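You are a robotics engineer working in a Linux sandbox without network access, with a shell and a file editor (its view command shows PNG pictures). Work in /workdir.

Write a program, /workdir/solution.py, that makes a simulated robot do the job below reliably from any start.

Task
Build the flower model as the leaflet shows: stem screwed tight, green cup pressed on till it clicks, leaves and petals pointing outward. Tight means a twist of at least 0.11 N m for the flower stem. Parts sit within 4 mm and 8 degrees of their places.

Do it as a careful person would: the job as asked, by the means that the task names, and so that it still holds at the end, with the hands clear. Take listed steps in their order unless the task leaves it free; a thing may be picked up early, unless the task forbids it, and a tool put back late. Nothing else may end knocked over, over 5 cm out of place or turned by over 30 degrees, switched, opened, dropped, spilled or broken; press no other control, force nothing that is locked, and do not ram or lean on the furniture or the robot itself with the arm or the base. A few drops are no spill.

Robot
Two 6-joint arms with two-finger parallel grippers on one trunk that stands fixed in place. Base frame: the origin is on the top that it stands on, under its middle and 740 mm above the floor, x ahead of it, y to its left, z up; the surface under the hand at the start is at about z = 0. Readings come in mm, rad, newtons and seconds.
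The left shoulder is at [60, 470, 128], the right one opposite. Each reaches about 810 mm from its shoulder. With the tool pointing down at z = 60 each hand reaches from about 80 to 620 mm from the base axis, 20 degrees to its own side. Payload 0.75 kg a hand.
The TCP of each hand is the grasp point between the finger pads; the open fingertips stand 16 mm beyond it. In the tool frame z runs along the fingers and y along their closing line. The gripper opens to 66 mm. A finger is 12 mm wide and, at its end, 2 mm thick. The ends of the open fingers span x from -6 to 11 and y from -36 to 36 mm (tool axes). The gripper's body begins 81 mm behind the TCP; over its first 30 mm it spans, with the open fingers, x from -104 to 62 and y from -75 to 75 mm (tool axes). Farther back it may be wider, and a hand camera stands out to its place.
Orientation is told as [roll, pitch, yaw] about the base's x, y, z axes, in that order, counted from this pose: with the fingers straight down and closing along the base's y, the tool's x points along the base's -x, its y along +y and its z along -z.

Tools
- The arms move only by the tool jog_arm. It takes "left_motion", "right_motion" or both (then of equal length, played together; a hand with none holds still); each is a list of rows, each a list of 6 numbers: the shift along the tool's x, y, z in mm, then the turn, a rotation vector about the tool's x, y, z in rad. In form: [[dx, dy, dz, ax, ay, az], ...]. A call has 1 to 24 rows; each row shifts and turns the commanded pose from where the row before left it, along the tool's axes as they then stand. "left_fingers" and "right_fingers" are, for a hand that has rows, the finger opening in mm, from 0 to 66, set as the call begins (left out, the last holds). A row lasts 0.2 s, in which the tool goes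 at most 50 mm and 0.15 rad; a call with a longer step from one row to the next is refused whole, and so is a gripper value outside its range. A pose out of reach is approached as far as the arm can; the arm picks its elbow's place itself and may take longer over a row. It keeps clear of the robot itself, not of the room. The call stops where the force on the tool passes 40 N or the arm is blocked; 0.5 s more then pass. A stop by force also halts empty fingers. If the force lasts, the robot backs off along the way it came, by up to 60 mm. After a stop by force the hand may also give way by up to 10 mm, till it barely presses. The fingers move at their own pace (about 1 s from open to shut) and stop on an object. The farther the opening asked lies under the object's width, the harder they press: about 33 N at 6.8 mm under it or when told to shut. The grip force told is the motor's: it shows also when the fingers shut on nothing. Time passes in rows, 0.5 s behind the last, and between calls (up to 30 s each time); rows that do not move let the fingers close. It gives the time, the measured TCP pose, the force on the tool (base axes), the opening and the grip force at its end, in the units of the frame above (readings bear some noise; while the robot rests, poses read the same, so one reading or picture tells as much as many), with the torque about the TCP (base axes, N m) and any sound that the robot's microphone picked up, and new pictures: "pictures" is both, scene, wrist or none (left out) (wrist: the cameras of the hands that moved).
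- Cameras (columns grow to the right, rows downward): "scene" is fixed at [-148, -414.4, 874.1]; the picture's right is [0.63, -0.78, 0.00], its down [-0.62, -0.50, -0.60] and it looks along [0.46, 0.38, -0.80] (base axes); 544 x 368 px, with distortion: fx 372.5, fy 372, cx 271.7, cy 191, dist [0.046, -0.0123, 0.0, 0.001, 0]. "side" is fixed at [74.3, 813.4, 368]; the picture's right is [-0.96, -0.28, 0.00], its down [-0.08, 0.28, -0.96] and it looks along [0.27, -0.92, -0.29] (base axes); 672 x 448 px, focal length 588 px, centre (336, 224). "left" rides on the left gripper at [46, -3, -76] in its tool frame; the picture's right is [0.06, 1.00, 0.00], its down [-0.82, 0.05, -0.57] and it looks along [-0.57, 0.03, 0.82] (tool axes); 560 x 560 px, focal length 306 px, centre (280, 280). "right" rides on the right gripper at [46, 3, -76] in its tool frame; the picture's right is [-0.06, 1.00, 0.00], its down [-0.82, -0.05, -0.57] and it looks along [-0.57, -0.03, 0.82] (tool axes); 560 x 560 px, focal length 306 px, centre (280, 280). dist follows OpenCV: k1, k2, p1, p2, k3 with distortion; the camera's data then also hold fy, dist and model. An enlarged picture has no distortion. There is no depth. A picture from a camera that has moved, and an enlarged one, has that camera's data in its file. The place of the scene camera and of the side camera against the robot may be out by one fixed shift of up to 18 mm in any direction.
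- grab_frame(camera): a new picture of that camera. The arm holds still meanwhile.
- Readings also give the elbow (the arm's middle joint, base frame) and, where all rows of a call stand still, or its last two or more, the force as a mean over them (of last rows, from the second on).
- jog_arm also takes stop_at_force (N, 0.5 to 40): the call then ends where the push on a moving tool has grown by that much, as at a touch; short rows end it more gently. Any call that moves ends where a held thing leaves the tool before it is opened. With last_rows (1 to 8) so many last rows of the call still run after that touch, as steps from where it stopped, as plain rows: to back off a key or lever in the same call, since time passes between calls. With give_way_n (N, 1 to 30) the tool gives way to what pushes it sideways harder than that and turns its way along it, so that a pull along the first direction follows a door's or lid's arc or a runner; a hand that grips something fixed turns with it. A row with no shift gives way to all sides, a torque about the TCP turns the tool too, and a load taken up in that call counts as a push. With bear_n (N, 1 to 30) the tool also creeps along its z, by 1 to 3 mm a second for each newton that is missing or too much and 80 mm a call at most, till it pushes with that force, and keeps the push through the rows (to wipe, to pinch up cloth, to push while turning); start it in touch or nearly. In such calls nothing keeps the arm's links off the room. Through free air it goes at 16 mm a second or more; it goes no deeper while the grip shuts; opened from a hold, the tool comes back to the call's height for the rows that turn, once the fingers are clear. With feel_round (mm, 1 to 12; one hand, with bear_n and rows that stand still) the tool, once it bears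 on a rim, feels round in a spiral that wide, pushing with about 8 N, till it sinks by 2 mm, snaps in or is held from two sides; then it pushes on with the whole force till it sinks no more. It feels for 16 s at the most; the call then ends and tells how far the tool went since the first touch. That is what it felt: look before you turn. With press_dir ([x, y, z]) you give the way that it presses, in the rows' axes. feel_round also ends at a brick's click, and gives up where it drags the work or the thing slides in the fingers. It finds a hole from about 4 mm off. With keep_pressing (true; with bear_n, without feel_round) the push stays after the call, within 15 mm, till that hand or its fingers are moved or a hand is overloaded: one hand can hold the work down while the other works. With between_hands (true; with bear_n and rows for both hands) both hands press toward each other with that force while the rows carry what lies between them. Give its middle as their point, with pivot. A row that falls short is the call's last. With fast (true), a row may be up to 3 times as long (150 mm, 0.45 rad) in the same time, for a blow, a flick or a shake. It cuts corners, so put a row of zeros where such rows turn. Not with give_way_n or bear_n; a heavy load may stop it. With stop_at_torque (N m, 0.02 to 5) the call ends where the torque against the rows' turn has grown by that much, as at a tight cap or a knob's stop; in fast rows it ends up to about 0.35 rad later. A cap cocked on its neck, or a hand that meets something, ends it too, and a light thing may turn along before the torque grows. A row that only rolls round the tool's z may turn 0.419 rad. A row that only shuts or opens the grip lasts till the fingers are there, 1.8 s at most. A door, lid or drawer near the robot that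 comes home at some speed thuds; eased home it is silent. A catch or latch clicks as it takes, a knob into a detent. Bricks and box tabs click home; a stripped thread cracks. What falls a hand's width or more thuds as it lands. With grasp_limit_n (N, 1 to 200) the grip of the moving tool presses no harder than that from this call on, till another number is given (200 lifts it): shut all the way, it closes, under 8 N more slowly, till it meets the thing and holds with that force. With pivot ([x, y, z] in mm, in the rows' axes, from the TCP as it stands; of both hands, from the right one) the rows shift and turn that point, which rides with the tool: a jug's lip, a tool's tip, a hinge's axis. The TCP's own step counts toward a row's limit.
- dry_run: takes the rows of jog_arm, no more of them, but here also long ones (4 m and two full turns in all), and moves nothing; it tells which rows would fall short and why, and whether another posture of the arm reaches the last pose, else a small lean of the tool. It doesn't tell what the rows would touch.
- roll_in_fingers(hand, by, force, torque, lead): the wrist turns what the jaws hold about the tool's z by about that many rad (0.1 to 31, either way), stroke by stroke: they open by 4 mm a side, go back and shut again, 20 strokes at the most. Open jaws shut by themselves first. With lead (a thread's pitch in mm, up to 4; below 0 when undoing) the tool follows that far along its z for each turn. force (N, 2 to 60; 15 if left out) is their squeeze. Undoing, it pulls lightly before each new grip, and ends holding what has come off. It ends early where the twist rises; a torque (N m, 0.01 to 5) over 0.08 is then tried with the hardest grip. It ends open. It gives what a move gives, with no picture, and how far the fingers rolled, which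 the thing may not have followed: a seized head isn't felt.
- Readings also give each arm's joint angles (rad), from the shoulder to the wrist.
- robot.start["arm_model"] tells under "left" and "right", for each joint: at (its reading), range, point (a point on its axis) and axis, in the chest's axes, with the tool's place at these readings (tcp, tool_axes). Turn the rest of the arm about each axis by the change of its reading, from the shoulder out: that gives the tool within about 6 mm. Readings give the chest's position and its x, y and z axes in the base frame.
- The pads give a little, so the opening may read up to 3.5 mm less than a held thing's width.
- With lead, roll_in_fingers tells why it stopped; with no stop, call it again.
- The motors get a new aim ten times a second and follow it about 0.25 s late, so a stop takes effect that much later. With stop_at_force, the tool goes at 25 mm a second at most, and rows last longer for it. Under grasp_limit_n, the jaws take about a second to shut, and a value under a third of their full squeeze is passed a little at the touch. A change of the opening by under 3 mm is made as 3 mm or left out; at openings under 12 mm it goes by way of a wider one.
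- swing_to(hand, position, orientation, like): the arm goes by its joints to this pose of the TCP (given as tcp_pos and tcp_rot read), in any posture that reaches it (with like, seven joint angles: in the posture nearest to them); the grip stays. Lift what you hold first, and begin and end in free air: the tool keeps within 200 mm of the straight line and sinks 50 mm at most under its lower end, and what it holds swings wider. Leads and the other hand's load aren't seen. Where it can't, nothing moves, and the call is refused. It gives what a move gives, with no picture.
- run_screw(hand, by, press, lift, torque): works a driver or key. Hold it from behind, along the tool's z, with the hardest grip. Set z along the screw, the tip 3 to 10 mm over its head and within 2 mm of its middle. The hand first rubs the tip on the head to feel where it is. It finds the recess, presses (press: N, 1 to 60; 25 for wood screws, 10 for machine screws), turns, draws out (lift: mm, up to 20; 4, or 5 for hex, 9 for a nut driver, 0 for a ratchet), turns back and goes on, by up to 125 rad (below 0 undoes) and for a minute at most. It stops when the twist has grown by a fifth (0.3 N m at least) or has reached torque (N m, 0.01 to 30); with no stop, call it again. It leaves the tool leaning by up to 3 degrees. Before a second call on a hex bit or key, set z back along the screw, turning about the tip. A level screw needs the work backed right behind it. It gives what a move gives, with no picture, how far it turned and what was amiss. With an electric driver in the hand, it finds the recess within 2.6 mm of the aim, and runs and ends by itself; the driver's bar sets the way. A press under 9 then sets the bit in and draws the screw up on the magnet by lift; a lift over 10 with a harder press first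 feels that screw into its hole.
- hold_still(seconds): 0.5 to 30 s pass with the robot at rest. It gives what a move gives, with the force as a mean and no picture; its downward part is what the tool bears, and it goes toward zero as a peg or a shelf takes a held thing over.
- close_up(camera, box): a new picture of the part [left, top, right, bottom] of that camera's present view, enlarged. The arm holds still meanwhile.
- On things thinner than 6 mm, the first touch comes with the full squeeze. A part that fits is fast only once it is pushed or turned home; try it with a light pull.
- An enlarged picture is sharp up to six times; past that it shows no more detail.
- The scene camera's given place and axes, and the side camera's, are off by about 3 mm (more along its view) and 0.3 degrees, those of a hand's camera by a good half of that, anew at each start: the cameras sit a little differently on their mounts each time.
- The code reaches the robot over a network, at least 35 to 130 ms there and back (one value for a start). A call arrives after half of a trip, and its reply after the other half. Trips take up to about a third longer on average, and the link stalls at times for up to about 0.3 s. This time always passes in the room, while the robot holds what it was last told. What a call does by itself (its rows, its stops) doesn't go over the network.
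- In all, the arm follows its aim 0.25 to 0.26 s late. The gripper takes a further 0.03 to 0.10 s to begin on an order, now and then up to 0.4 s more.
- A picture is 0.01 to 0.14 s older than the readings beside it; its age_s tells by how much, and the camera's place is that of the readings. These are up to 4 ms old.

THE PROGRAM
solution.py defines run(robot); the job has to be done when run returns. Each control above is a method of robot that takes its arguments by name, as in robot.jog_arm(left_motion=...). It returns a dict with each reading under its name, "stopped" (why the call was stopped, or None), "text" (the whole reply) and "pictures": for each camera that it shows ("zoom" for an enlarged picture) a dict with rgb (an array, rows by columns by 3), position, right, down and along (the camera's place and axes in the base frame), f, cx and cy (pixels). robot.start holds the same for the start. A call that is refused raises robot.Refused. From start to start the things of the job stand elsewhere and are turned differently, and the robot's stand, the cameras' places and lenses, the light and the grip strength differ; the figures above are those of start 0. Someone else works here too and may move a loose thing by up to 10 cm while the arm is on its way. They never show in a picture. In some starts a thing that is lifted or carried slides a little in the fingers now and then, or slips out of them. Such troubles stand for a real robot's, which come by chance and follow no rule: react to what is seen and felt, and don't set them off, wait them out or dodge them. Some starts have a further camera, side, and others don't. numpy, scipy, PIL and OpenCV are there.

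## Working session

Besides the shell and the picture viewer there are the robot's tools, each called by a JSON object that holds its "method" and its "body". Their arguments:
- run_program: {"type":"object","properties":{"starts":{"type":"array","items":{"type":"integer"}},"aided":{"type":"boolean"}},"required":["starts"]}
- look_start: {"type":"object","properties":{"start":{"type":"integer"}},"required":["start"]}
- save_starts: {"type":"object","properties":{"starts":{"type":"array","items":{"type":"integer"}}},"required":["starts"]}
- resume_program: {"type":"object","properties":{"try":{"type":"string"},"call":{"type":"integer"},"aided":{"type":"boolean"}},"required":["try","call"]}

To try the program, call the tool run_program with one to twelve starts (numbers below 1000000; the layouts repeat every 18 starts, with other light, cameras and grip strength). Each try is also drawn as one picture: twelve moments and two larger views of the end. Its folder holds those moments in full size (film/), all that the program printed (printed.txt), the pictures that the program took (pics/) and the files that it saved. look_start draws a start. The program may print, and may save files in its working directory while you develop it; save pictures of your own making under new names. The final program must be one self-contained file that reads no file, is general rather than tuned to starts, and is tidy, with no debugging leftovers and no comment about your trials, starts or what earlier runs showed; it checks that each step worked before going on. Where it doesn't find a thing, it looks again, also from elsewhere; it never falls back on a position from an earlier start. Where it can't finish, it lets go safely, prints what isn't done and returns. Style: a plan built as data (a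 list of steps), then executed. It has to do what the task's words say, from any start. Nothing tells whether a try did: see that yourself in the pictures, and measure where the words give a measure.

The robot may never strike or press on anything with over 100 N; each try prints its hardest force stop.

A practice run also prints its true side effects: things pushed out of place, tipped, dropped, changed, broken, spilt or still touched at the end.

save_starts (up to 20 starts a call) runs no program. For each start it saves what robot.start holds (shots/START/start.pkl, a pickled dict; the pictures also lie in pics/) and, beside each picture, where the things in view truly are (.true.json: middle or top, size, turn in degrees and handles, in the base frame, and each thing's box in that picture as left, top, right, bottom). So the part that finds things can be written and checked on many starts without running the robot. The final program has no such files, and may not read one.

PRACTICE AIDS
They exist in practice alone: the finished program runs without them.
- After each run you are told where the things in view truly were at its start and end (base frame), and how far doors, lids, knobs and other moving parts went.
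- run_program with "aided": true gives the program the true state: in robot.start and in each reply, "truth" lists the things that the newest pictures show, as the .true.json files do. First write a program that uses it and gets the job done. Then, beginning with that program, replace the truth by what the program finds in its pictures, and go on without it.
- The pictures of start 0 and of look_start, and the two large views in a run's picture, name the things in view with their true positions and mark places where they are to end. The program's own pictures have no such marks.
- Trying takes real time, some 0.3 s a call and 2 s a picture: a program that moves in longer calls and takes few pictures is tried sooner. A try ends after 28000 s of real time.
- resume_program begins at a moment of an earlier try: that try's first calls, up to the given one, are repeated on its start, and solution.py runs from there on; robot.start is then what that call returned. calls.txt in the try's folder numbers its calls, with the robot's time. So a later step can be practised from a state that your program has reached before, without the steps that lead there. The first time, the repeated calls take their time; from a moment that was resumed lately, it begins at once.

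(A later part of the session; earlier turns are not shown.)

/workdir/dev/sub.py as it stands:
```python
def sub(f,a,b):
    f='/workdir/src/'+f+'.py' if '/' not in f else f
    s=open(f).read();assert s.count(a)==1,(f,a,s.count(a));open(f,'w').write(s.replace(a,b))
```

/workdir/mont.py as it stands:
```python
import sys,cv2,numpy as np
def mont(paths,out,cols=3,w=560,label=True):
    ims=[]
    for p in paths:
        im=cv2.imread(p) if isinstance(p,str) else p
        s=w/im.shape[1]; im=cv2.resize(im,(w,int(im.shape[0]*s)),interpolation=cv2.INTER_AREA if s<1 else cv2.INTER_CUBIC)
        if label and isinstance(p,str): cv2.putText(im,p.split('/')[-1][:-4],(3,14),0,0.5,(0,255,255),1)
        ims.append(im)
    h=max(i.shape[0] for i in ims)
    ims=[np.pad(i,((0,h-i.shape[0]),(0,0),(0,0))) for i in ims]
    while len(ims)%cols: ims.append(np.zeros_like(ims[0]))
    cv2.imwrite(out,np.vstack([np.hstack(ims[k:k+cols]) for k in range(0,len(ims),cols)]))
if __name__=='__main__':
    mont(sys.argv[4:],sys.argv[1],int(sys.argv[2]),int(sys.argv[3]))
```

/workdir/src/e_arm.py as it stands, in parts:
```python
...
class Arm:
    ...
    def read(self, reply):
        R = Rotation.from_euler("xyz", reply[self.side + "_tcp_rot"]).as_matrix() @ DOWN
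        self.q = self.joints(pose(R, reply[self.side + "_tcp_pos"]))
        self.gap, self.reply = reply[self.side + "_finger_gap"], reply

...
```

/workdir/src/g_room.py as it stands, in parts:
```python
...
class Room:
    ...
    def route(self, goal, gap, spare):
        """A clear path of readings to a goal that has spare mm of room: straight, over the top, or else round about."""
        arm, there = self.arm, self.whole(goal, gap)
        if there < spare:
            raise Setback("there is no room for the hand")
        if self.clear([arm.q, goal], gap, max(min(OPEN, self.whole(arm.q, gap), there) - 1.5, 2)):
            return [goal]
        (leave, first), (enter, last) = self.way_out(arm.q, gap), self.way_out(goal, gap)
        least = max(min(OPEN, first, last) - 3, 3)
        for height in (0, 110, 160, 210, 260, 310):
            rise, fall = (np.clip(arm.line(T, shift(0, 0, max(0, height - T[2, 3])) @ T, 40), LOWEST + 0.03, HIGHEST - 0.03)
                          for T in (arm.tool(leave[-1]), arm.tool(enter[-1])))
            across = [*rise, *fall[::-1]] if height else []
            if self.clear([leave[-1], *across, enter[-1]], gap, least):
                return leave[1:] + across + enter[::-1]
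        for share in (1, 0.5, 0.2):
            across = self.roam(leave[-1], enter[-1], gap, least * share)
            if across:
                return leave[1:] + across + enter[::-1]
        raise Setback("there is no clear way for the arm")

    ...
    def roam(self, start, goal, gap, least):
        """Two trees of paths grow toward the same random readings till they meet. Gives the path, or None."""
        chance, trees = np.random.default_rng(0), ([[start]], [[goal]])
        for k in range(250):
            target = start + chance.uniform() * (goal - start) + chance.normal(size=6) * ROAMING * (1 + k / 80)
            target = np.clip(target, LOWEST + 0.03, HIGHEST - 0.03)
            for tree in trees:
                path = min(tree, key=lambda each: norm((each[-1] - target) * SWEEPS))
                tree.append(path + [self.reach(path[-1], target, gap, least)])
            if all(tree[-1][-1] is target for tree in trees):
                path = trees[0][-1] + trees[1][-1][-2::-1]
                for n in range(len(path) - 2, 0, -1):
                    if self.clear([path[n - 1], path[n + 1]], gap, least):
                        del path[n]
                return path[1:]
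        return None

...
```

```bash
cd /workdir; python3 - <<'E'
exec(open('dev/sub.py').read())
sub('g_room',"return path[1:]\n","return path[1:-1]\n")
sub('g_room',"            if across:\n","            if across is not None:\n")
sub('g_room','Gives the path, or None."""','Gives the way between, or None."""')
E
rm -f v/*; python3 mont.py v/a.png 5 320 $(ls runs/062_start23/o039[68]* runs/062_start23/o04[2-7]* runs/062_start23/o050[0-4]*| head -15); awk '$1>=403 && $1<=427' runs/062_start23/trace.txt | grep bear | cut -c1-100; awk '$1>=480 && $1<=660' runs/062_start23/trace.txt | grep -E "TAKE|SEATED|SETB|STATE" | cut -c1-80
```

```text
404    bear 1 [0. 0. 0.] [-0.3 -0.6  0. ] [8.2, -13.5, 5.2] None
405    bear 2 [0.1 0.3 0. ] [-0.3 -0.5  0.1] [-2.3, 2.4, 0.4] None
406    bear 3 [0.2 0.5 0. ] [-0.2 -0.4  0. ] [2.5, -6.3, 7.0] None
407    bear 3 [0.3 0.6 0. ] [ 0.8 -0.  -0.7] [0.3, -0.7, 3.3] None
408    bear 3 [-0.   0.7  0. ] [ 0.   0.8 -0.8] [-1.8, 3.7, 1.8] None
409    bear 3 [-0.   0.3  0. ] [-0.3 -0.  -0.9] [5.1, -7.0, 2.2] None
410    bear 3 [0.1 0.3 0. ] [-0.  -0.7 -0.9] [9.4, -16.0, 5.7] None
411    bear 3 [0.1 0.6 0. ] [ 0.8 -1.1 -0.8] [8.7, -16.9, 6.6] None
412    bear 3 [-0.2  1.1  0. ] [ 1.7 -0.1 -0.5] [10.4, -16.7, 5.0] None
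413    bear 3 [-0.9  1.1  0. ] [ 1.9  0.9 -0.4] [10.7, -15.8, 5.9] None
414    bear 3 [-1.7  0.8  0. ] [ 1.6  1.6 -0.5] [-0.9, 7.4, -0.9] None
415    bear 3 [-2.3  0.1  0. ] [ 1.1  1.4 -1.3] [3.3, -2.6, 4.6] None
416    bear 3 [-2.8 -0.4  0. ] [ 0.1  1.1 -1.5] [3.1, -1.8, 5.3] None
417    bear 3 [0. 0. 0.] [ 0.2 -0.8 -0.8] [4.6, -7.8, 1.1] None
418    bear 3 [-0.1  0.3  0. ] [ 0.1 -0.6 -0.8] [9.7, -16.2, 5.8] None
419    bear 3 [-0.1  0.5  0. ] [ 0.1 -0.5 -0.7] [9.6, -14.4, 6.8] None
420    bear 4 [-0.1  0.7  0. ] [ 0.2  0.1 -0.6] [4.2, -6.9, 0.6] None
421    bear 5 [-0.2  0.7  0. ] [ 0.3 -0.  -0.7] [-1.4, 5.4, 2.0] None
422    bear 6 [-0.3  0.7  0. ] [ 0.3  0.1 -0.8] [9.9, -16.0, 8.4] None
423    bear 7 [-0.4  0.7  0. ] [ 0.3  0.5 -0.5] [3.7, -5.3, 1.4] None
504 SEATED petal [ 1.1  0.6 -0.3  0.2  2.7  0. ]
504 STATE put in petal 1
513 TAKE petal left cost 2.0 lean 10 off [ 0.1 -0.1 -0.2  0.1 -0.1  0.1] gap 12.
533 SEATED petal [ 0.5 -0.6  1.1  0.2  4.1 -0. ]
533 STATE put in petal 2
538 SETBACK the petal is not where it was
538 STATE setback
550 TAKE petal right cost 2.8 lean 40 off [ 0.1 -1.3 -0.2  0.2  0.1 -0.1] gap 12
575 TAKE petal left cost 2.5 lean 10 off [-0.   0.2  0.5 -0.1  0.  -0.1] gap 12.
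595 SEATED petal [ 1.1 -0.  -0.6  0.1  2.6  0. ]
595 STATE put in petal 3
604 TAKE petal left cost 1.9 lean 3 off [-0.6  0.2  0.2 -0.   0.3  0.2] gap 12.2
624 SEATED petal [0.7 0.  1.2 0.1 3.9 0. ]
624 STATE put in petal 4
632 TAKE petal left cost 2.0 lean 3 off [-0.1 -0.1  0.2 -0.1 -0.1 -0. ] gap 12.3
654 SEATED petal [ 1.5  1.6 -0.5 -0.6  6.   0.7]
654 STATE put in petal 5
```

View /workdir/v/a.png

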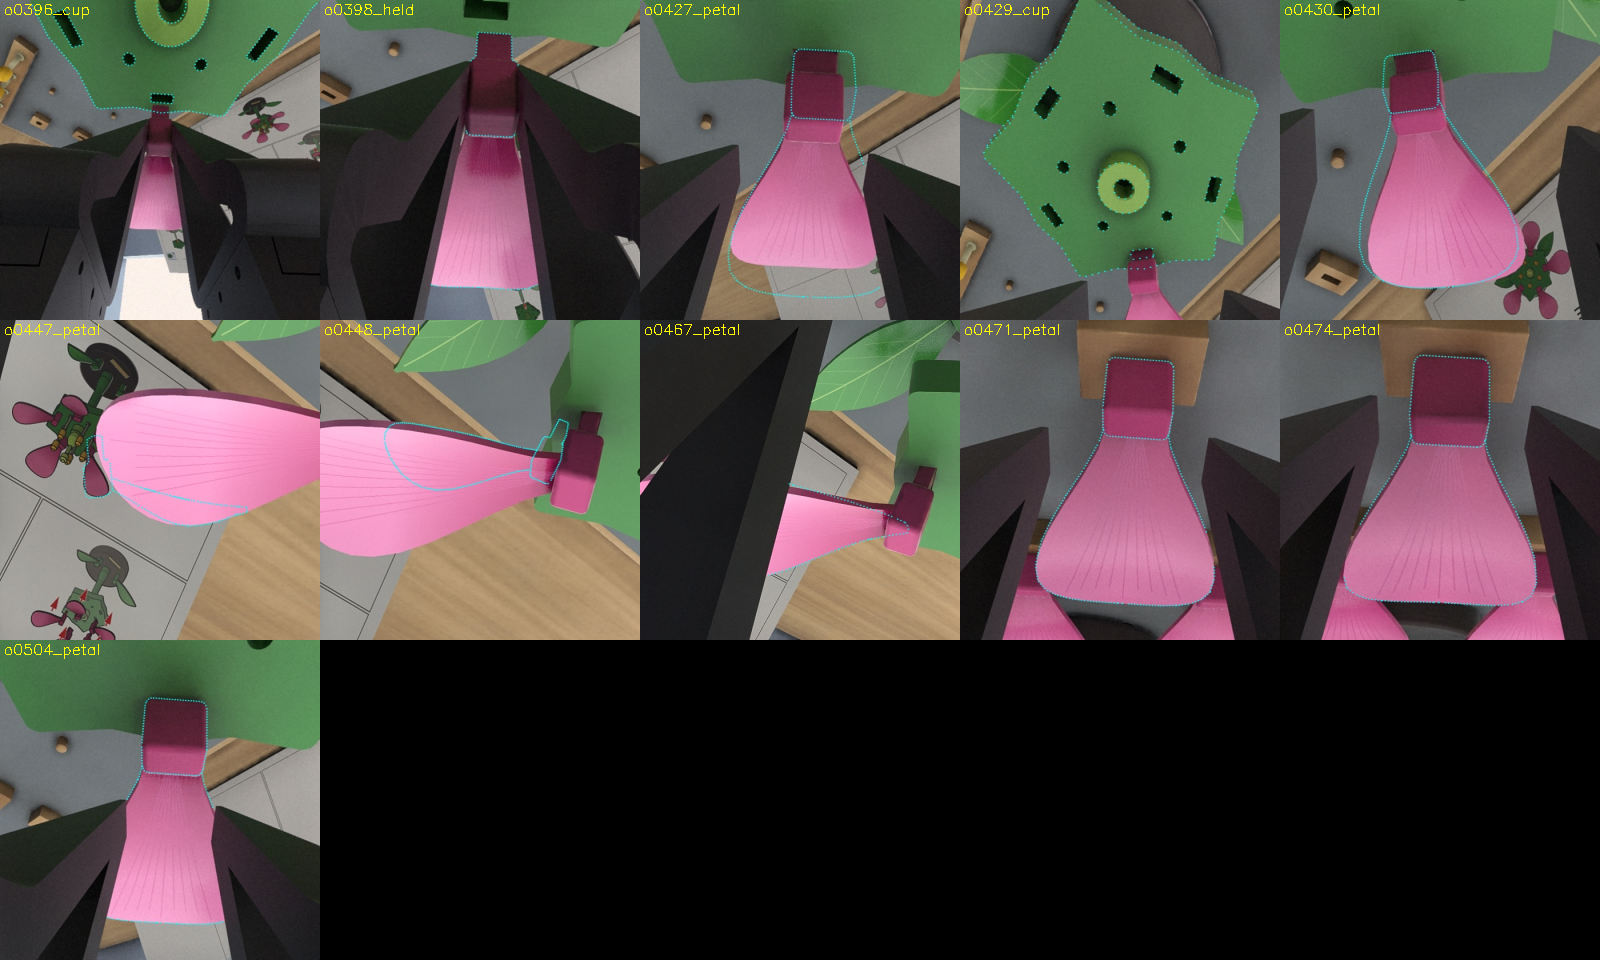

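```bash
cd /workdir; for r in runs/058_start* runs/06[012]*; do awk -v r=$r '/ over /{s=$0;p="";n=0} /lower/{l=$0} /bear/{p=p" "$3;n++} /SEATED/{ if(n>0){ if(p~/ 5( |$)/) print r,$3,p,"|",$0; tot++}; n=0;p=""} END{print tot}' $r/trace.txt; done | sed 's/  */ /g' | cut -c6-200
```

```text
058_start1 leaf 1 2 3 3 3 3 4 5 | 267 SEATED leaf [ 0. 0.1 -0.8 -0.3 3.7 -0.1]
058_start1 cup 1 2 3 3 6 3 3 3 4 5 6 7 | 357 SEATED cup [-0.5 1. 5.1 -1.1 -0.8 0.7]
058_start1 petal 1 2 3 3 3 4 5 6 | 442 SEATED petal [ 0.9 0. -0.2 0.1 3.1 -0.1]
058_start1 petal 1 2 3 3 3 3 4 5 | 511 SEATED petal [ 1.2 0. -0.3 0.3 4.1 -0. ]


058_start17 cup 1 2 3 3 6 3 3 3 4 5 | 354 SEATED cup [ 0.1 -0.4 4.7 0.7 0. -0. ]

058_start7 leaf 1 2 3 3 3 3 3 3 3 3 3 3 3 3 3 3 3 3 3 3 3 3 3 3 3 3 3 3 4 5 6 | 376 SEATED leaf [ 1.3 -4.6 0.3 0.2 3.3 -2.1]
058_start7 cup 1 2 3 3 3 3 3 4 5 6 7 | 454 SEATED cup [-0.5 -0. 5.2 -0.1 -0.8 -4.8]
058_start7 stamen 1 2 3 3 3 3 3 4 5 | 789 SEATED stamen [ 0.4 0.9 0.5 -0.6 0.3 -0.5]
058_start7 stamen 1 2 3 3 3 3 3 4 5 | 889 SEATED stamen [-1.2 0.2 0.8 -0.6 -1.8 0. ]

060_start10 leaf 1 2 3 3 3 3 3 3 3 3 3 3 4 5 | 316 SEATED leaf [ 0.6 0.1 -0.6 0.1 2.9 0.1]
060_start10 cup 1 2 3 3 6 3 3 3 4 5 6 7 | 352 SEATED cup [-0.1 -0.8 5.6 0.8 -0.1 -4.8]
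060_start10 stamen 1 2 3 3 3 3 3 4 5 6 | 766 SEATED stamen [-0.3 -0.1 1.5 0.7 -1.1 0.7]
060_start10 stamen 1 2 3 3 3 3 3 3 3 4 5 6 7 | 872 SEATED stamen [-1.3 1.6 -0.5 -2.9 -1.3 -0.8]

061_start17 stamen 1 2 3 3 3 3 3 3 3 3 3 3 3 3 3 4 5 | 695 SEATED stamen [-1.2 -0.7 -0.1 1.6 -1.2 -0.3]

062_start20 leaf 1 2 3 3 3 4 5 6 7 | 296 SEATED leaf [ 0. 0.5 -0.4 -0. 4. 0. ]
062_start20 leaf 1 2 3 3 3 4 5 6 | 359 SEATED leaf [ 0.3 0.5 -0.5 0.1 4.3 -0. ]
062_start20 cup 1 2 3 3 6 3 3 3 4 5 | 396 SEATED cup [-0.8 0.5 5. -0.8 -0.4 0.6]
062_start20 pistil 1 2 3 3 3 3 4 5 6 7 | 631 SEATED pistil [-1. 0.2 0.5 0.1 0.8 -0.1]
062_start20 stamen 1 2 3 3 3 4 5 6 | 692 SEATED stamen [-0.8 0.6 0.9 -0.8 -1. -0. ]
062_start20 stamen 1 2 3 3 3 3 4 5 6 7 | 790 SEATED stamen [-0.8 3.2 -0.9 -3.9 0.7 1.7]

062_start22 leaf 1 2 3 3 3 4 5 6 | 295 SEATED leaf [ 0.4 0.6 -0.7 0. 3.2 0.2]
062_start22 cup 1 2 3 3 6 9 3 3 3 4 5 | 332 SEATED cup [-0.4 -0.2 4.9 -0.9 -1. 0. ]
062_start22 petal 1 2 3 3 3 3 3 4 5 6 7 | 473 SEATED petal [ 0.8 0.5 1.2 -0.2 4.1 -0.1]
062_start22 stamen 1 2 3 3 3 3 3 3 4 5 | 648 SEATED stamen [-0.3 -1. -0.1 -0.8 0.3 1.3]

062_start23 cup 1 2 3 3 6 9 3 3 3 4 5 6 7 | 362 SEATED cup [ 0.7 -0. 5.7 0. 0.2 0.2]
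062_start23 petal 1 2 3 3 3 4 5 6 7 | 504 SEATED petal [ 1.1 0.6 -0.3 0.2 2.7 0. ]

062_start27 cup 1 2 3 3 6 3 3 3 4 5 6 7 | 356 SEATED cup [-0.5 -0. 5.1 -0.6 -0.2 0.8]
062_start27 petal 1 2 3 3 3 3 3 4 5 | 488 SEATED petal [ 0.9 -0.5 0.2 -0. 4.4 -0.1]
062_start27 stamen 1 3 3 3 4 5 | 644 SEATED stamen [-1.9 1.1 0.3 -2.4 -2.2 2.4]
062_start27 stamen 1 2 3 3 3 3 3 3 4 5 6 | 779 SEATED stamen [ 0.3 -1.2 1.1 2. -0.2 -0.9]
```

```bash
cd /workdir && ls && wc -l src/* && cat src/k_build*
```

```text
build.py
dev
mont.py
pics
runs
shots
solution.py
src
start0
v
    98 src/a_geom.py
   113 src/b_shape.py
   149 src/c_parts.py
   242 src/d_vision.py
   268 src/e_arm.py
    88 src/f_find.py
   272 src/g_room.py
    95 src/h_choose.py
   225 src/i_survey.py
   190 src/j_handle.py
   306 src/k_build.py
    45 src/l_plan.py
  2091 total


# ----------------------------------------------------------------------------
# Building.
# ----------------------------------------------------------------------------
FEELING = (1.2, 1.2, 2.4, 3.6)  # the rings on which a hole is felt for
SNUG, TIGHT = 0.11, 0.2  # N m as read, of which about 0.05 is the wrist's friction


class Builder(Handler):
    def look_round(self):
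        if not self.table.one(BASE):
            self.get_bearings()
        self.survey()

    def doubt(self, arm, T, host, point):
        """How uncertain a point of the host would be after a look from T."""
        lens = arm.robot.start["pictures"][arm.side]
        held = self.table.held(arm)
        picture = Picture(lens, T @ arm.mount)
        screens = [(finger_shape(arm.gap), T), *self.table.shapes(host, held)]
        screens += [(held.kind.shape, T @ held.local)] if held else []
        line = outline(picture, host.kind.bare, host.pose, joined([picture.triangles(*s) for s in screens]), 80)
        if line is None or len(line.uv) < 25:
            return math.inf
        J = edge_rows(picture, host.pose, line.points, line.normals)[1]
        H = belief(host.pose, (6, 6, 2), np.array([1, 1, 5]) * DEG) + J.T @ J * 0.1
        A = np.c_[np.eye(3), np.cross(np.eye(3), point).T]
        return math.sqrt(np.trace(A @ np.linalg.solve(H, A.T)))

    def sight_host(self, arm, host):
        self.bearings.loosen(host, (2, 2, 0.3), (2, 2, 2) if host.kind is CUP else (0.15, 0.15, 1.5))
        return self.sight(arm, host)

    def view_host(self, arm, host, point, tool):
        """Look at the host from near this pose, past the fingers and what they hold."""
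        room, views = Room(self.table, arm), []
        ahead, aside = unit(np.cross(tool[:3, 1], -Z)), tool[:3, 1]
        offsets = [x * ahead + y * aside + z * Z for x in (0, -45, -90, -140, 50) for z in (0, 30, 70, 120)
                   for y in (0, 55, -55, 100, -100, 150, -150, 200, -200)]
        for offset in sorted(offsets, key=norm):
            q, cost = arm.solve(shift(offset) @ tool), norm(offset) / 120
            if len(views) >= 2 and cost > min(view[0] for view in views):
                break
            if arm.room(q) > 0.03 and room.whole(q, arm.gap) > (14 if offset.any() else 3):
                cost += self.doubt(arm, shift(offset) @ tool, host, point)
                views += [(cost, offset)] if cost < math.inf else []
        for cost, offset in sorted(views, key=lambda view: view[0])[:2]:
            tr("view", round(cost, 2), offset.round())
            self.go(arm, shift(offset) @ tool)
            if self.sight_host(arm, host):
                return
        self.find_again(host)
        raise Setback(f"the {host.kind.name} is not where it was")

    def next_seat(self, kind):
        """The free seat that is farthest from the parts."""
        host, taken = self.table.one(host_of(kind)), [thing.seat for thing in self.table.seated(kind)]
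        shoulder = self.arms[kind is not PETAL].shoulder
        return host, max((k for k in range(kind.count) if k not in taken),
                         key=lambda k: norm((host.pose @ seats(kind)[k])[:3, 3] - shoulder))

    def seating(self, arm, kind, seat, grip):
        """The tool's pose over the seat, and the part's turn on it."""
        _, option = Room(self.table, arm).stance(seatings(kind, seat, grip), 0.04)
        if option is None:
            raise Setback(f"the {kind.name} sits wrongly in the fingers")
        return shift(option[2]) @ option[1], option[4]

    def fit_parts(self, kind, count):
        while len(self.table.seated(kind)) < count:
            self.fit_part(kind)

    def fit_part(self, kind):
        """Take a part, unless a hand has one already, and seat it."""
        host, number = self.next_seat(kind)
        seat = seats(kind)[number]
        over = lambda arm, grip: self.seating(arm, kind, host.pose @ seat, grip)
        for arm in self.arms:
            thing = self.table.held(arm)
            if thing and (len(thing.tries) > 1 or thing.kind is not kind or not Room(self.table, arm).stance(
                    seatings(kind, host.pose @ seat, self.grip_of(arm)), 0.04)[1]):
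                self.lay_down(arm, lay_bys(self.table, thing, host.pose @ seat))
        arm, seen = next(filter(self.table.held, self.arms), None), False
        if arm is None:
            plan = self.make_ready(kind, host.pose @ seat)
            arm, seen = plan.arm, kind is CUP
            if seen:  # once it is in the hand, the cup hides the base
                self.view_host(arm, host, seat[:3, 3], over(arm, plan.grip)[0])
            self.take(plan)
        thing = self.table.held(arm)
        if not seen:
            self.view_host(arm, host, seat[:3, 3], over(arm, self.grip_of(arm))[0])
        self.examine_at(arm, over(arm, self.grip_of(arm))[0])
        tool, spin = over(arm, self.grip_of(arm))
        self.go(arm, tool)
        thing.tries.append(tool)
        self.insert(arm, host, seat @ spin)
        self.release(arm, host, number, seat @ spin)

    def insert(self, arm, host, seat):
        """Bring the held part's tip to its hole, feel it in under a light push, and push the part home."""
        thing = self.table.held(arm)
        kind, depth, tip = thing.kind, thing.kind.depth, Z * thing.kind.shape.points[:, 2].min()
        tool = lambda xy, z: host.pose @ seat @ shift(*xy, z) @ inv(thing.local)
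        place = lambda: put(inv(host.pose @ seat) @ thing.pose, tip) - tip

        def push(point, steps, goal):
            """Push toward each (place, force) in turn till the part is down to this height. Tells whether it is."""
            pushes = arm.bear(point, [(tool(xy, place()[2]), force) for xy, force in steps])
            return place()[2] < goal or any(place()[2] < goal for _ in pushes)

        for radius in FEELING:
            middle = np.zeros(2)
            for z in (9, 6, 3):
                self.steer(arm, tool(middle, depth + z), 3)
            tr("over", radius, place().round(1))
            if place()[2] > depth + 0.7 and not arm.move(tool(middle, depth - 2), 2, free=False):
                raise Setback(f"the {kind.name} met something: {arm.reply['stopped']}")
            tr("   lower", place().round(1), arm.reply[arm.side + "_ft_force"], arm.gap)
            ring = [radius * np.array([math.cos(a), math.sin(a)]) for a in np.arange(0, 6.2, 0.9 / radius)]
            steps = [(middle, force) for force in (1, 2, 3, 3, *(6, 9, 12, 14) * (kind is CUP))] + [(xy, 3) for xy in ring]
            if push(put(thing.local, tip), steps, depth - (4.5 if kind is CUP else 3.5)):
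                break
            arm.move(arm.pose, free=False)
            self.steer(arm, tool(middle, depth + 12), 4)
            self.examine(arm)
            if kind is not CUP:
                self.sight_host(arm, host)
        else:
            raise Setback(f"the {kind.name} does not find its hole")
        xy = place()[:2]
        push(TIPS - 5 * Z, [(xy, force) for force in (3, 3, 3, 4, 5, 6, 7)], 5 if kind in (STEM, CUP) else 1.5)
        arm.move(arm.pose, free=False)

    def release(self, arm, host, number, seat):
        """Let go of a part that is in its seat, and see that it stays there."""
        thing, room = self.table.held(arm), Room(self.table, arm)
        opening = next((gap for gap in (thing.width + 18, thing.width + 13) if min(
            room.hand(shift(0, 0, z) @ arm.pose, gap) for z in (8, 20, 35)) > 5), thing.width + 8)
        self.let_go(arm, opening, Z * 35)
        thing.host, thing.local, thing.seat, thing.tries = host, seat, number, []
        self.check_seat(arm, thing)

    def sits(self, thing, T, give):
        """Whether a part that is seen at T is in its seat, or at least on its way in."""
        kind = thing.kind
        miss = gap_between(nearest_turn(kind, thing.host.pose @ seats(kind)[thing.seat], T), T)
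        tr("SEATED", kind.name, (miss * [1, 1, 1, 57, 57, 57]).round(1))
        miss = miss / give
        return (norm(miss[:2]) < (5 if kind is CUP else 3.5) and norm(miss[3:5]) < 7.5 * DEG
                and miss[2] < (10 if kind in (STEM, CUP) and not thing.fast else 3)
                and (not kind.period or abs(miss[5]) < 5 * DEG))

    def check_seat(self, arm, thing, give=1.0):
        """Look at a seated part, if need be from other sides. One that is seen to be out counts as loose again.
        give widens the bounds, for a look from afar."""
        seen, gone = None, False
        for look in (None, *CLOSE_LOOKS[:3]):
            if look and not (self.try_going(arm, gaze(arm, thing.middle, 250, *look)) and self.sight_host(arm, thing.host)):
                continue
            picture = arm.look(put(thing.pose, thing.kind.shape.points), 10)
            found = self.spot(arm, thing, 3, picture)
            if found and self.sits(thing, found.pose, give):
                thing.pose = thing.pose if thing.kind is STEM else found.pose
                return
            seen, gone = found or seen, gone or self.in_sight(picture, thing)
        if seen or gone:
            thing.attach(None)
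            thing.seat, thing.fast = None, False
            if seen:
                thing.pose = seen.pose
            else:
                self.lose(thing, thing.middle)
            raise Setback(f"the {thing.kind.name} is not in its seat")

    def screw(self):
        """Turn the stem stroke by stroke in a light grip, which slips once it is down; then tighten it twice."""
        self.fit_parts(STEM, 1)
        base, stem = self.table.one(BASE), self.table.one(STEM)
        arm = min(self.arms, key=lambda each: norm(each.shoulder - base.middle))
        at = lambda roll, z=85: tool_pose(base.pose[:3, 3] + z * Z, heading(base.middle - arm.shoulder) - roll)
        beside = lambda: at(0, 105) @ shift(55, 0, 0)
        if arm.room(arm.solve(at(0))) < -0.12:
            raise Setback("the base is too far away")

        def twist_to(roll, readings=1):
            """Turn, pressing down so that the base does not turn along. Gives the twist."""
            q = arm.solve(at(roll, (arm.pose[2, 3] - base.pose[2, 3] - 1).clip(70, 85)))
            if not arm.follow([q] * 3, push=arm.bend(-Z * 7, np.zeros(3))):
                raise Setback(f"the turn was stopped: {arm.reply['stopped']}")
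            tr("   twist", round(roll, 2), arm.reply[arm.side + "_moment"][2], arm.reply[arm.side + "_grasp_force"], arm.reply[arm.side + "_ft_force"][2], round(arm.pose[2, 3] - base.pose[2, 3], 1))
            return arm.twist(readings)

        def tighten(roll):
            """Turn on by small steps in the full grip. Tells whether the twist grew to tight."""
            arm.jog([[0] * 6] * 2, 0, grasp_limit_n=200)
            most = 0.0
            for step in range(1, 17):
                most = max(most, twist_to(roll + 0.022 * step, 3))
                tr("   most", round(most, 3))
                if most >= TIGHT or step >= 3 and most < SNUG:
                    break
            return most >= TIGHT

        self.go(arm, beside(), 34)
        self.view_host(arm, base, 85 * Z, beside())
        self.go(arm, beside())
        self.steer(arm, at(0), 10)
        tight = 0
        try:
            for _ in range(14):
                arm.follow([arm.solve(at(-2.2))])
                arm.settle(at(-2.2), 0.7)
                arm.fingers(0, grasp_limit_n=15)
                rolls = (roll for roll in np.linspace(-2.2, 2.0, 6)[1:] if twist_to(roll) > SNUG)
                roll = -2.2 if tight else next(rolls, None)
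                tight = tight + 1 if roll is not None and tighten(roll) else 0
                if tight == 2:
                    break
                arm.move(arm.pose, free=False)
                arm.fingers(34)
        finally:
            arm.move(arm.pose, free=False)
            arm.fingers(34)
            arm.follow([arm.solve(at(0))])
            self.steer(arm, beside(), 12)
        self.bearings.loosen(base, (1, 1, 0.1), (0.1, 0.1, 10))
        self.view_host(arm, base, 85 * Z, beside())
        found = self.spot(arm, stem, 3)
        tr("SCREWED", tight, found and show(inv(base.pose) @ found.pose))
        if tight < 2 or found and (inv(base.pose) @ found.pose)[2, 3] > 3:
            raise Setback("the stem is not tight")
        stem.fast = True

    def press(self):
        """Press the cup home with the fingertips on its boss, steering them so that it does not cock."""
        self.fit_parts(CUP, 1)
        base, cup, edge = self.table.one(BASE), self.table.one(CUP), TIPS + 4 * X

        def stance(arm):
            top, outward = put(cup.pose, Z * BOSS), heading(cup.middle - arm.shoulder)
            return Room(self.table, arm, cup).stance(
                ((lean / 15) ** 2, tool_pose(top, outward, lean * DEG) @ shift(-edge), Z * 30, 13) for lean in range(4, 45, 3))

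        arm = min(self.arms, key=lambda each: stance(each)[0])
        for _ in range(2):
            if stance(arm)[1] is None:
                raise Setback("the cup is out of reach")
            tool = stance(arm)[1][1]
            self.go(arm, shift(0, 0, 30) @ tool, 13)
            if not self.sight(arm, cup, 4):
                self.check_seat(arm, cup)
        for z in (20, 8, 4):
            self.steer(arm, shift(0, 0, z) @ tool, 4)
        arm.move(shift(0, 0, -2) @ tool, 2, free=False)
        over_stem = shift((put(cup.pose, Z * (2 - CUP_FOOT)) - put(tool, edge)) * [1, 1, 0]) @ tool
        clicked = lambda: any(each.clicked for each in self.arms)
        for _ in arm.bear(edge, [(over_stem, force) for force in range(3, 46, 3)]):
            if clicked():
                break
        arm.move(arm.pose, free=False)
        self.steer(arm, shift(0, 0, 30) @ tool, 8)
        if not clicked():
            cup.tries.append(tool)
            home = self.sight(arm, cup, 5) and (inv(base.pose) @ cup.pose)[2, 3] < CUP_TOP + 2.5
            if len(cup.tries) < 3 or not home:
                raise Setback("the cup has not clicked")
        cup.pose, cup.fast = nearest_turn(CUP, base.pose @ seats(CUP)[0], cup.pose), True
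        self.sight(arm, cup, 5)
        self.bearings.unmark(base)
        self.bearings.mark(cup, (1.5, 1.5, 1), (1, 1, 1))

    def recover(self, setbacks):
        """Take stock after a setback."""
        stopped = any(arm.reply.get("stopped") for arm in self.arms)
        for arm in self.arms:
            thing = self.table.held(arm)
            if thing and not self.holds(arm):
                arm.fingers(34)
                self.lose(thing, thing.middle)
                stopped = False
        if stopped or setbacks % 3 == 0:
            self.look_again()

    def inspect(self):
        """Look at every part once more. What has come out is put back."""
        for kinds in ((LEAF,), (PETAL, PISTIL, STAMEN)):
            for kind in kinds:
                self.fit_parts(kind, kind.count)
            host = self.table.one(host_of(kinds[0]))
            arm = min(self.arms, key=lambda each: norm(each.shoulder - host.middle))
            looks = [(350, 0, 45), (350, 0, 30)] if host.kind is BASE else [(280, *look) for look in CLOSE_LOOKS]
            if any(self.try_going(arm, gaze(arm, host.pose[:3, 3], *look)) and self.sight_host(arm, host)
                   for look in looks):
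                for thing in self.table.seated(*kinds):
                    self.check_seat(arm, thing, 2)

    def withdraw(self):
        """Lay down what the hands hold, and take them clear."""
        for arm in self.arms:
            thing = self.table.held(arm)
            if thing and self.holds(arm):
                places = [(0, T) for T, _ in zip(free_places(Room(self.table, arm), thing.kind), range(200))]
                self.lay_down(arm, places)
            self.go(arm, view_pose(arm, HOME), 66)
```

```bash
cd /workdir && cat src/i_survey* && cat src/l_plan*
```

```text
# ----------------------------------------------------------------------------
# Looking round: where the arms truly are, and where the things are.
# ----------------------------------------------------------------------------
VIEWS = (HOME, (-65, 330, 320, -90, 10), (-55, 340, 320, 0, 5), (-25, 330, 330, 70, 0), (-85, 280, 330, 100, -10))
FURTHER_VIEWS = ((-60, 400, 250, 0, 10), (-20, 380, 250, 0, 5), (-45, 300, 260, 160, -15), (-100, 330, 280, -60, 0),
                 (20, 330, 280, 90, 0), (-75, 420, 260, -90, 0), (-35, 420, 260, 90, 0))
CLOSE_LOOKS = ((0, 15), (90, 0), (-90, 0), (160, -20), (0, -5))
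PARTS = (STEM, LEAF, CUP, PETAL, PISTIL, STAMEN)


def gaze(arm, point, distance, way, lean):
    """A pose from which the hand's camera sees the point just over the fingers."""
    outward = unit((point - arm.shoulder) * [1, 1, 0])
    T = tool_pose([0, 0, 0], heading(outward) + way * DEG, lean * DEG)
    eye = T @ arm.mount
    T[:3, 3] = point - eye[:3, :3] @ unit([0, -0.42, 1]) * distance - eye[:3, 3]
    return next((U for back in range(0, 90, 10) for U in [shift(-outward * back) @ T]
                 if arm.room(arm.solve(U)) > 0.05), None)


def nearest_turn(kind, T, like):
    """The pose that looks the same as T and is turned most like the other."""
    return max((T @ spin for spin in kind.spins), key=lambda U: np.sum(U[:3, :3] * like[:3, :3]))


class Scout:
    def __init__(self, robot):
        self.arms = [Arm(robot, side) for side in ("left", "right")]
        self.table, self.bearings = Table(self.arms), Bearings(self.arms)

    def go(self, arm, T, fingers=None, spare=-4.0):
        """Take the arm to T through free air, with the other arm at home."""
        other = self.arms[arm is self.arms[0]]
        home = view_pose(other, HOME)
        away = norm(other.pose[:3, 3] - home[:3, 3]) > 60
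        for each, goal, gap, least in [(other, home, None, -99)] * away + [(arm, T, fingers, spare)]:
            q = each.solve(goal)
            if each.room(q) < -0.05:
                raise Setback("a place is out of reach")
            path = Room(self.table, each).route(np.clip(q, LOWEST, HIGHEST), max(each.gap, gap or 0), least)
            if not each.follow(path, gap, pace=0.38 if self.table.held(each) else 1):
                raise Setback(f"the {each.side} arm was stopped: {each.reply['stopped']}")

    def try_going(self, arm, T):
        """Go to a pose for looking, if there is ample room. Tells whether the arm is there."""
        try:
            if T is not None:
                self.go(arm, T, spare=12)
            return T is not None
        except Setback:
            return False

    def spot(self, arm, thing, slack=5.0, picture=None):
        """Fit a thing, which may be out by slack mm, in an enlarged picture. Gives the fit, or None."""
        kind, T = thing.kind, thing.pose
        level = kind is BASE or thing.upright
        shape = kind.bare if level and (kind is not PISTIL or thing.seat is not None) else kind.shape
        picture = picture or arm.look(put(T, shape.points), 7 + slack)
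        stem = [stem for stem in self.table.seated(STEM) if kind is BASE and stem.fast]
        shape = STALK if stem else shape
        others, tilt = self.table.shapes(thing, *stem), (0.15 * slack + (1.5 if level else 8)) * DEG
        prior = belief(T, (slack + 2, slack + 2, slack), (tilt, tilt, 8 * DEG), np.eye(4), shape.middle)
        best = fit([picture], shape, T, slack, prior, others)
        starts = [shift(rot(Z * angle * DEG) @ X * 1.5 * slack) @ T for angle in range(0, 360, 60)]
        starts += [T @ turn(Z, angle * DEG) for angle in (8, -8, 18, -18, 30, -30) if kind.period]
        for start in starts:
            if best.score > 0.65:
                break
            best = max(best, fit([picture], shape, start, slack, prior, others), key=lambda found: found.score)
        return best if best.score > 0.5 and best.seen >= 25 else None

    def sight(self, arm, thing, slack=5.0, picture=None):
        """Look at a thing and note where it is. The base and the cup also show how the arm's readings err."""
        found = self.spot(arm, thing, slack, picture)
        if found and thing in self.bearings.marks:
            if np.linalg.inv(found.information)[5, 5] > DEG ** 2:
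                return False
            self.bearings.sight(arm, thing, found)
        elif found:
            thing.pose = found.pose
        return found is not None

    def landmarks(self, arm, picture):
        """Look for the base and the cup while the arm's readings are still rough."""
        for kind, found in discover(picture, [BASE, CUP], [], lambda pixel: [TRAY_TOP], False):
            if found.score < 0.6 or found.pose[2, 2] < 0.97:
                continue
            thing, seen = self.table.one(kind), Thing(kind, found.pose)
            found = self.spot(arm, seen, 8)
            if not found:
                continue
            if thing is None:
                height = TRAY_TOP + (BASE_THICK if kind is BASE else CUP_FOOT)
                thing = Thing(kind, shift(*found.pose[:2, 3], height) @ turn(Z, heading(found.pose[:3, 0])))
                self.table.things.append(thing)
                self.bearings.mark(thing, (40, 40, 0.3), (0.15, 0.15, 6))
            self.bearings.sight(arm, thing, found._replace(pose=nearest_turn(kind, found.pose, thing.pose)))
            return

    def get_bearings(self):
        """Learn the cameras' and the arms' errors from the base and the cup, seen from several sides."""
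        for arm in self.arms:
            arm.follow([arm.solve(view_pose(arm, HOME))], 66)
        for arm in self.arms:
            for k, view in enumerate(VIEWS[1:] + FURTHER_VIEWS):
                if k >= 2 and self.table.one(BASE) and arm.errors.any():
                    break
                self.go(arm, view_pose(arm, view))
                data = arm.robot.grab_frame(camera=arm.side)["pictures"][arm.side]
                if k == 0:
                    arm.learn_camera(data)
                self.landmarks(arm, arm.picture(data))
            for thing in list(self.bearings.marks):
                for way, lean in CLOSE_LOOKS[:5 if thing.kind is BASE else 3]:
                    if (norm(thing.middle - arm.shoulder) < (700 if thing.kind is BASE else 620)
                            and self.try_going(arm, gaze(arm, thing.pose[:3, 3], 270, way, lean))):
                        self.sight(arm, thing, 12)
        if not self.table.one(BASE):
            raise Setback("the base is nowhere to be seen")

    def scan(self, arm):
        """Take a wide picture: forget the loose things that have gone, and add those that are new."""
        picture, table, known = arm.look(), self.table, []
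        for thing in table.all(BASE, *PARTS):
            shape, T = thing.kind.shape, thing.pose
            if thing.host is not arm and picture.inside(picture.pixels(thing.middle), -60):
                found = fit([picture], thing.kind.bare, T, 7, belief(T, 6, 2 * DEG, about=shape.middle),
                            table.shapes(thing), 60)
                if found.score > 0.45:
                    T = found.pose
                elif (thing in table.loose(*PARTS) and found.score < 0.25 and self.in_sight(picture, thing)
                      and not self.sight(arm, thing, 8)):
                    self.forget(thing)
                    continue
            known.append((shape, T))
        for kind, found in discover(picture, self.missing(), known, lambda pixel: table.floors(picture, pixel)):
            thing = Thing(kind, found.pose)
            twin = any(norm(put(other.pose - thing.pose, kind.patch.middle)) < 13 for other in table.all(kind))
            if kind in self.missing() and not twin:
                found = self.spot(arm, thing)
                if found and found.score > 0.62:
                    thing.pose = found.pose
                    table.things.append(thing)
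        return picture

    def in_sight(self, picture, thing):
        """Whether the picture would show most of the thing."""
        whole = outline(picture, thing.kind.bare, thing.pose, None, 60)
        screen = joined([picture.triangles(*item) for item in picture.screens + self.table.shapes(thing)])
        shown = outline(picture, thing.kind.bare, thing.pose, screen, 60)
        return bool(shown and picture.inside(picture.pixels(thing.middle), 30) and len(shown.uv) > 0.6 * len(whole.uv)
                    and norm(thing.middle - picture.eye[:3, 3]) < 480)

    def forget(self, thing):
        self.table.things.remove(thing)
        self.bearings.unmark(thing)

    def missing(self):
        return [kind for kind in PARTS if len(self.table.all(kind)) < kind.count]

    def find_furniture(self, kind, pictures, starts):
        best = None
        for T in starts:
            prior = belief(T, (60, 60, 0.5), np.array([0.1, 0.1, 5]) * DEG)
            found = fit(pictures, kind.shape, T, 30, prior, self.table.shapes(), 120, finest=4)
            if best is None or found.score > best.score:
                best = found
            if best.score > 0.6:
                break
        if best.score > 0.25:
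            self.table.things.append(Thing(kind, best.pose))

    def survey(self):
        pictures = []
        for arm in self.arms[::-1]:
            for view in VIEWS[1:] + VIEWS[:1]:
                if self.try_going(arm, view_pose(arm, view)):
                    pictures.append(self.scan(arm))
        self.table.find_edge(pictures)
        tr("EDGE", self.table.edge)
        x, y, _ = self.table.one(BASE).middle
        self.find_furniture(TRAY, pictures, [shift(x + dx, y + dy, TRAY_TOP) for dy in (60, 20, 100, -20, -60)
                                             for dx in (30, 75, -15)])
        x = (self.table.one(TRAY) or self.table.one(BASE)).middle[0]
        self.find_furniture(BOARD, pictures, [shift(x + dx, dy, 0) for dx in (200, 245)
                                              for dy in (0, 50, -50, 100, -100, 150, -150)])

    def look_again(self):
        for arm in self.arms:
            for view in VIEWS[1:]:
                if self.try_going(arm, view_pose(arm, view)):
                    self.scan(arm)

    def find_again(self, thing):
        """The base, or the cup on it, is not where it was: look round for it."""
        kind, last, base = thing.kind, thing.pose, self.table.one(BASE)
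        floor, stand = last[2, 3] + kind.shape.points[:, 2].min(), base.pose
        level = lambda T: shift(*T[:2, 3], 0) @ turn(Z, heading(T[:3, 0]))
        for way, lean in CLOSE_LOOKS:
            for arm in sorted(self.arms, key=lambda each: self.table.held(each) is not None):
                if not self.try_going(arm, gaze(arm, last[:3, 3], 340, way, lean)):
                    continue
                for _, found in discover(arm.look(), [kind], [], lambda pixel: [floor]):
                    base.pose = level(nearest_turn(kind, found.pose, last)) @ inv(level(last)) @ stand
                    self.bearings.loosen(thing, (10, 10, 0.3), (0.15, 0.15, 5))
                    if self.sight(arm, thing, 8):
                        return
                    base.pose = stand

    def search(self, kind, near=None):
        """Look for a loose part of this kind: round a place first, then everywhere."""
        looks = []
        if near is not None:
            arm = min(self.arms, key=lambda each: norm(each.shoulder - near))
            looks += [(arm, gaze(arm, near * [1, 1, 0], 330, way, lean)) for way, lean in CLOSE_LOOKS[:4]]
        side = near if near is not None else Y * (1 if kind is PETAL else -1)
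        looks += [(arm, view_pose(arm, view)) for views in (VIEWS, FURTHER_VIEWS)
                  for arm in sorted(self.arms, key=lambda each: norm(each.shoulder - side)) for view in views]
        for arm, T in looks:
            if kind not in self.missing():
                break
            if self.try_going(arm, T):
                self.scan(arm)


# ----------------------------------------------------------------------------
# The plan, in the leaflet's order.
# ----------------------------------------------------------------------------
Step = namedtuple("Step", "name action arguments", defaults=[()])
PLAN = [
    Step("find the base and the parts", Builder.look_round),
    Step("stand the stem on the base", Builder.fit_parts, (STEM, 1)),
    Step("screw the stem tight", Builder.screw),
    *(Step(f"put in leaf {k}", Builder.fit_parts, (LEAF, k)) for k in (1, 2)),
    Step("set the cup on the stem", Builder.fit_parts, (CUP, 1)),
    Step("press the cup till it clicks", Builder.press),
    *(Step(f"put in petal {k}", Builder.fit_parts, (PETAL, k)) for k in range(1, 6)),
    Step("put in the pistil", Builder.fit_parts, (PISTIL, 1)),
    *(Step(f"put in stamen {k}", Builder.fit_parts, (STAMEN, k)) for k in range(1, 6)),
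    Step("check the flower", Builder.inspect),
]
ATTEMPTS = 8


def carry_out(builder, step):
    """Tells whether the step could be done."""
    for setbacks in range(ATTEMPTS):
        try:
            if setbacks:
                builder.recover(setbacks)
            step.action(builder, *step.arguments)
            dump(builder, step.name)
            return True
        except (Setback, builder.arms[0].robot.Refused) as trouble:
            print(f"{step.name}: {trouble}")
            tr("SETBACK", trouble)
            dump(builder, "setback")
    return False


def run(robot):
    builder = Builder(robot)
    undone = list(PLAN)
    while undone and carry_out(builder, undone[0]):
        undone.pop(0)
    if not carry_out(builder, Step("take the hands clear", Builder.withdraw)):
        undone.append(Step("take the hands clear", None))
    print("Not done: " + "; ".join(step.name for step in undone) if undone else "The flower is built.")
```

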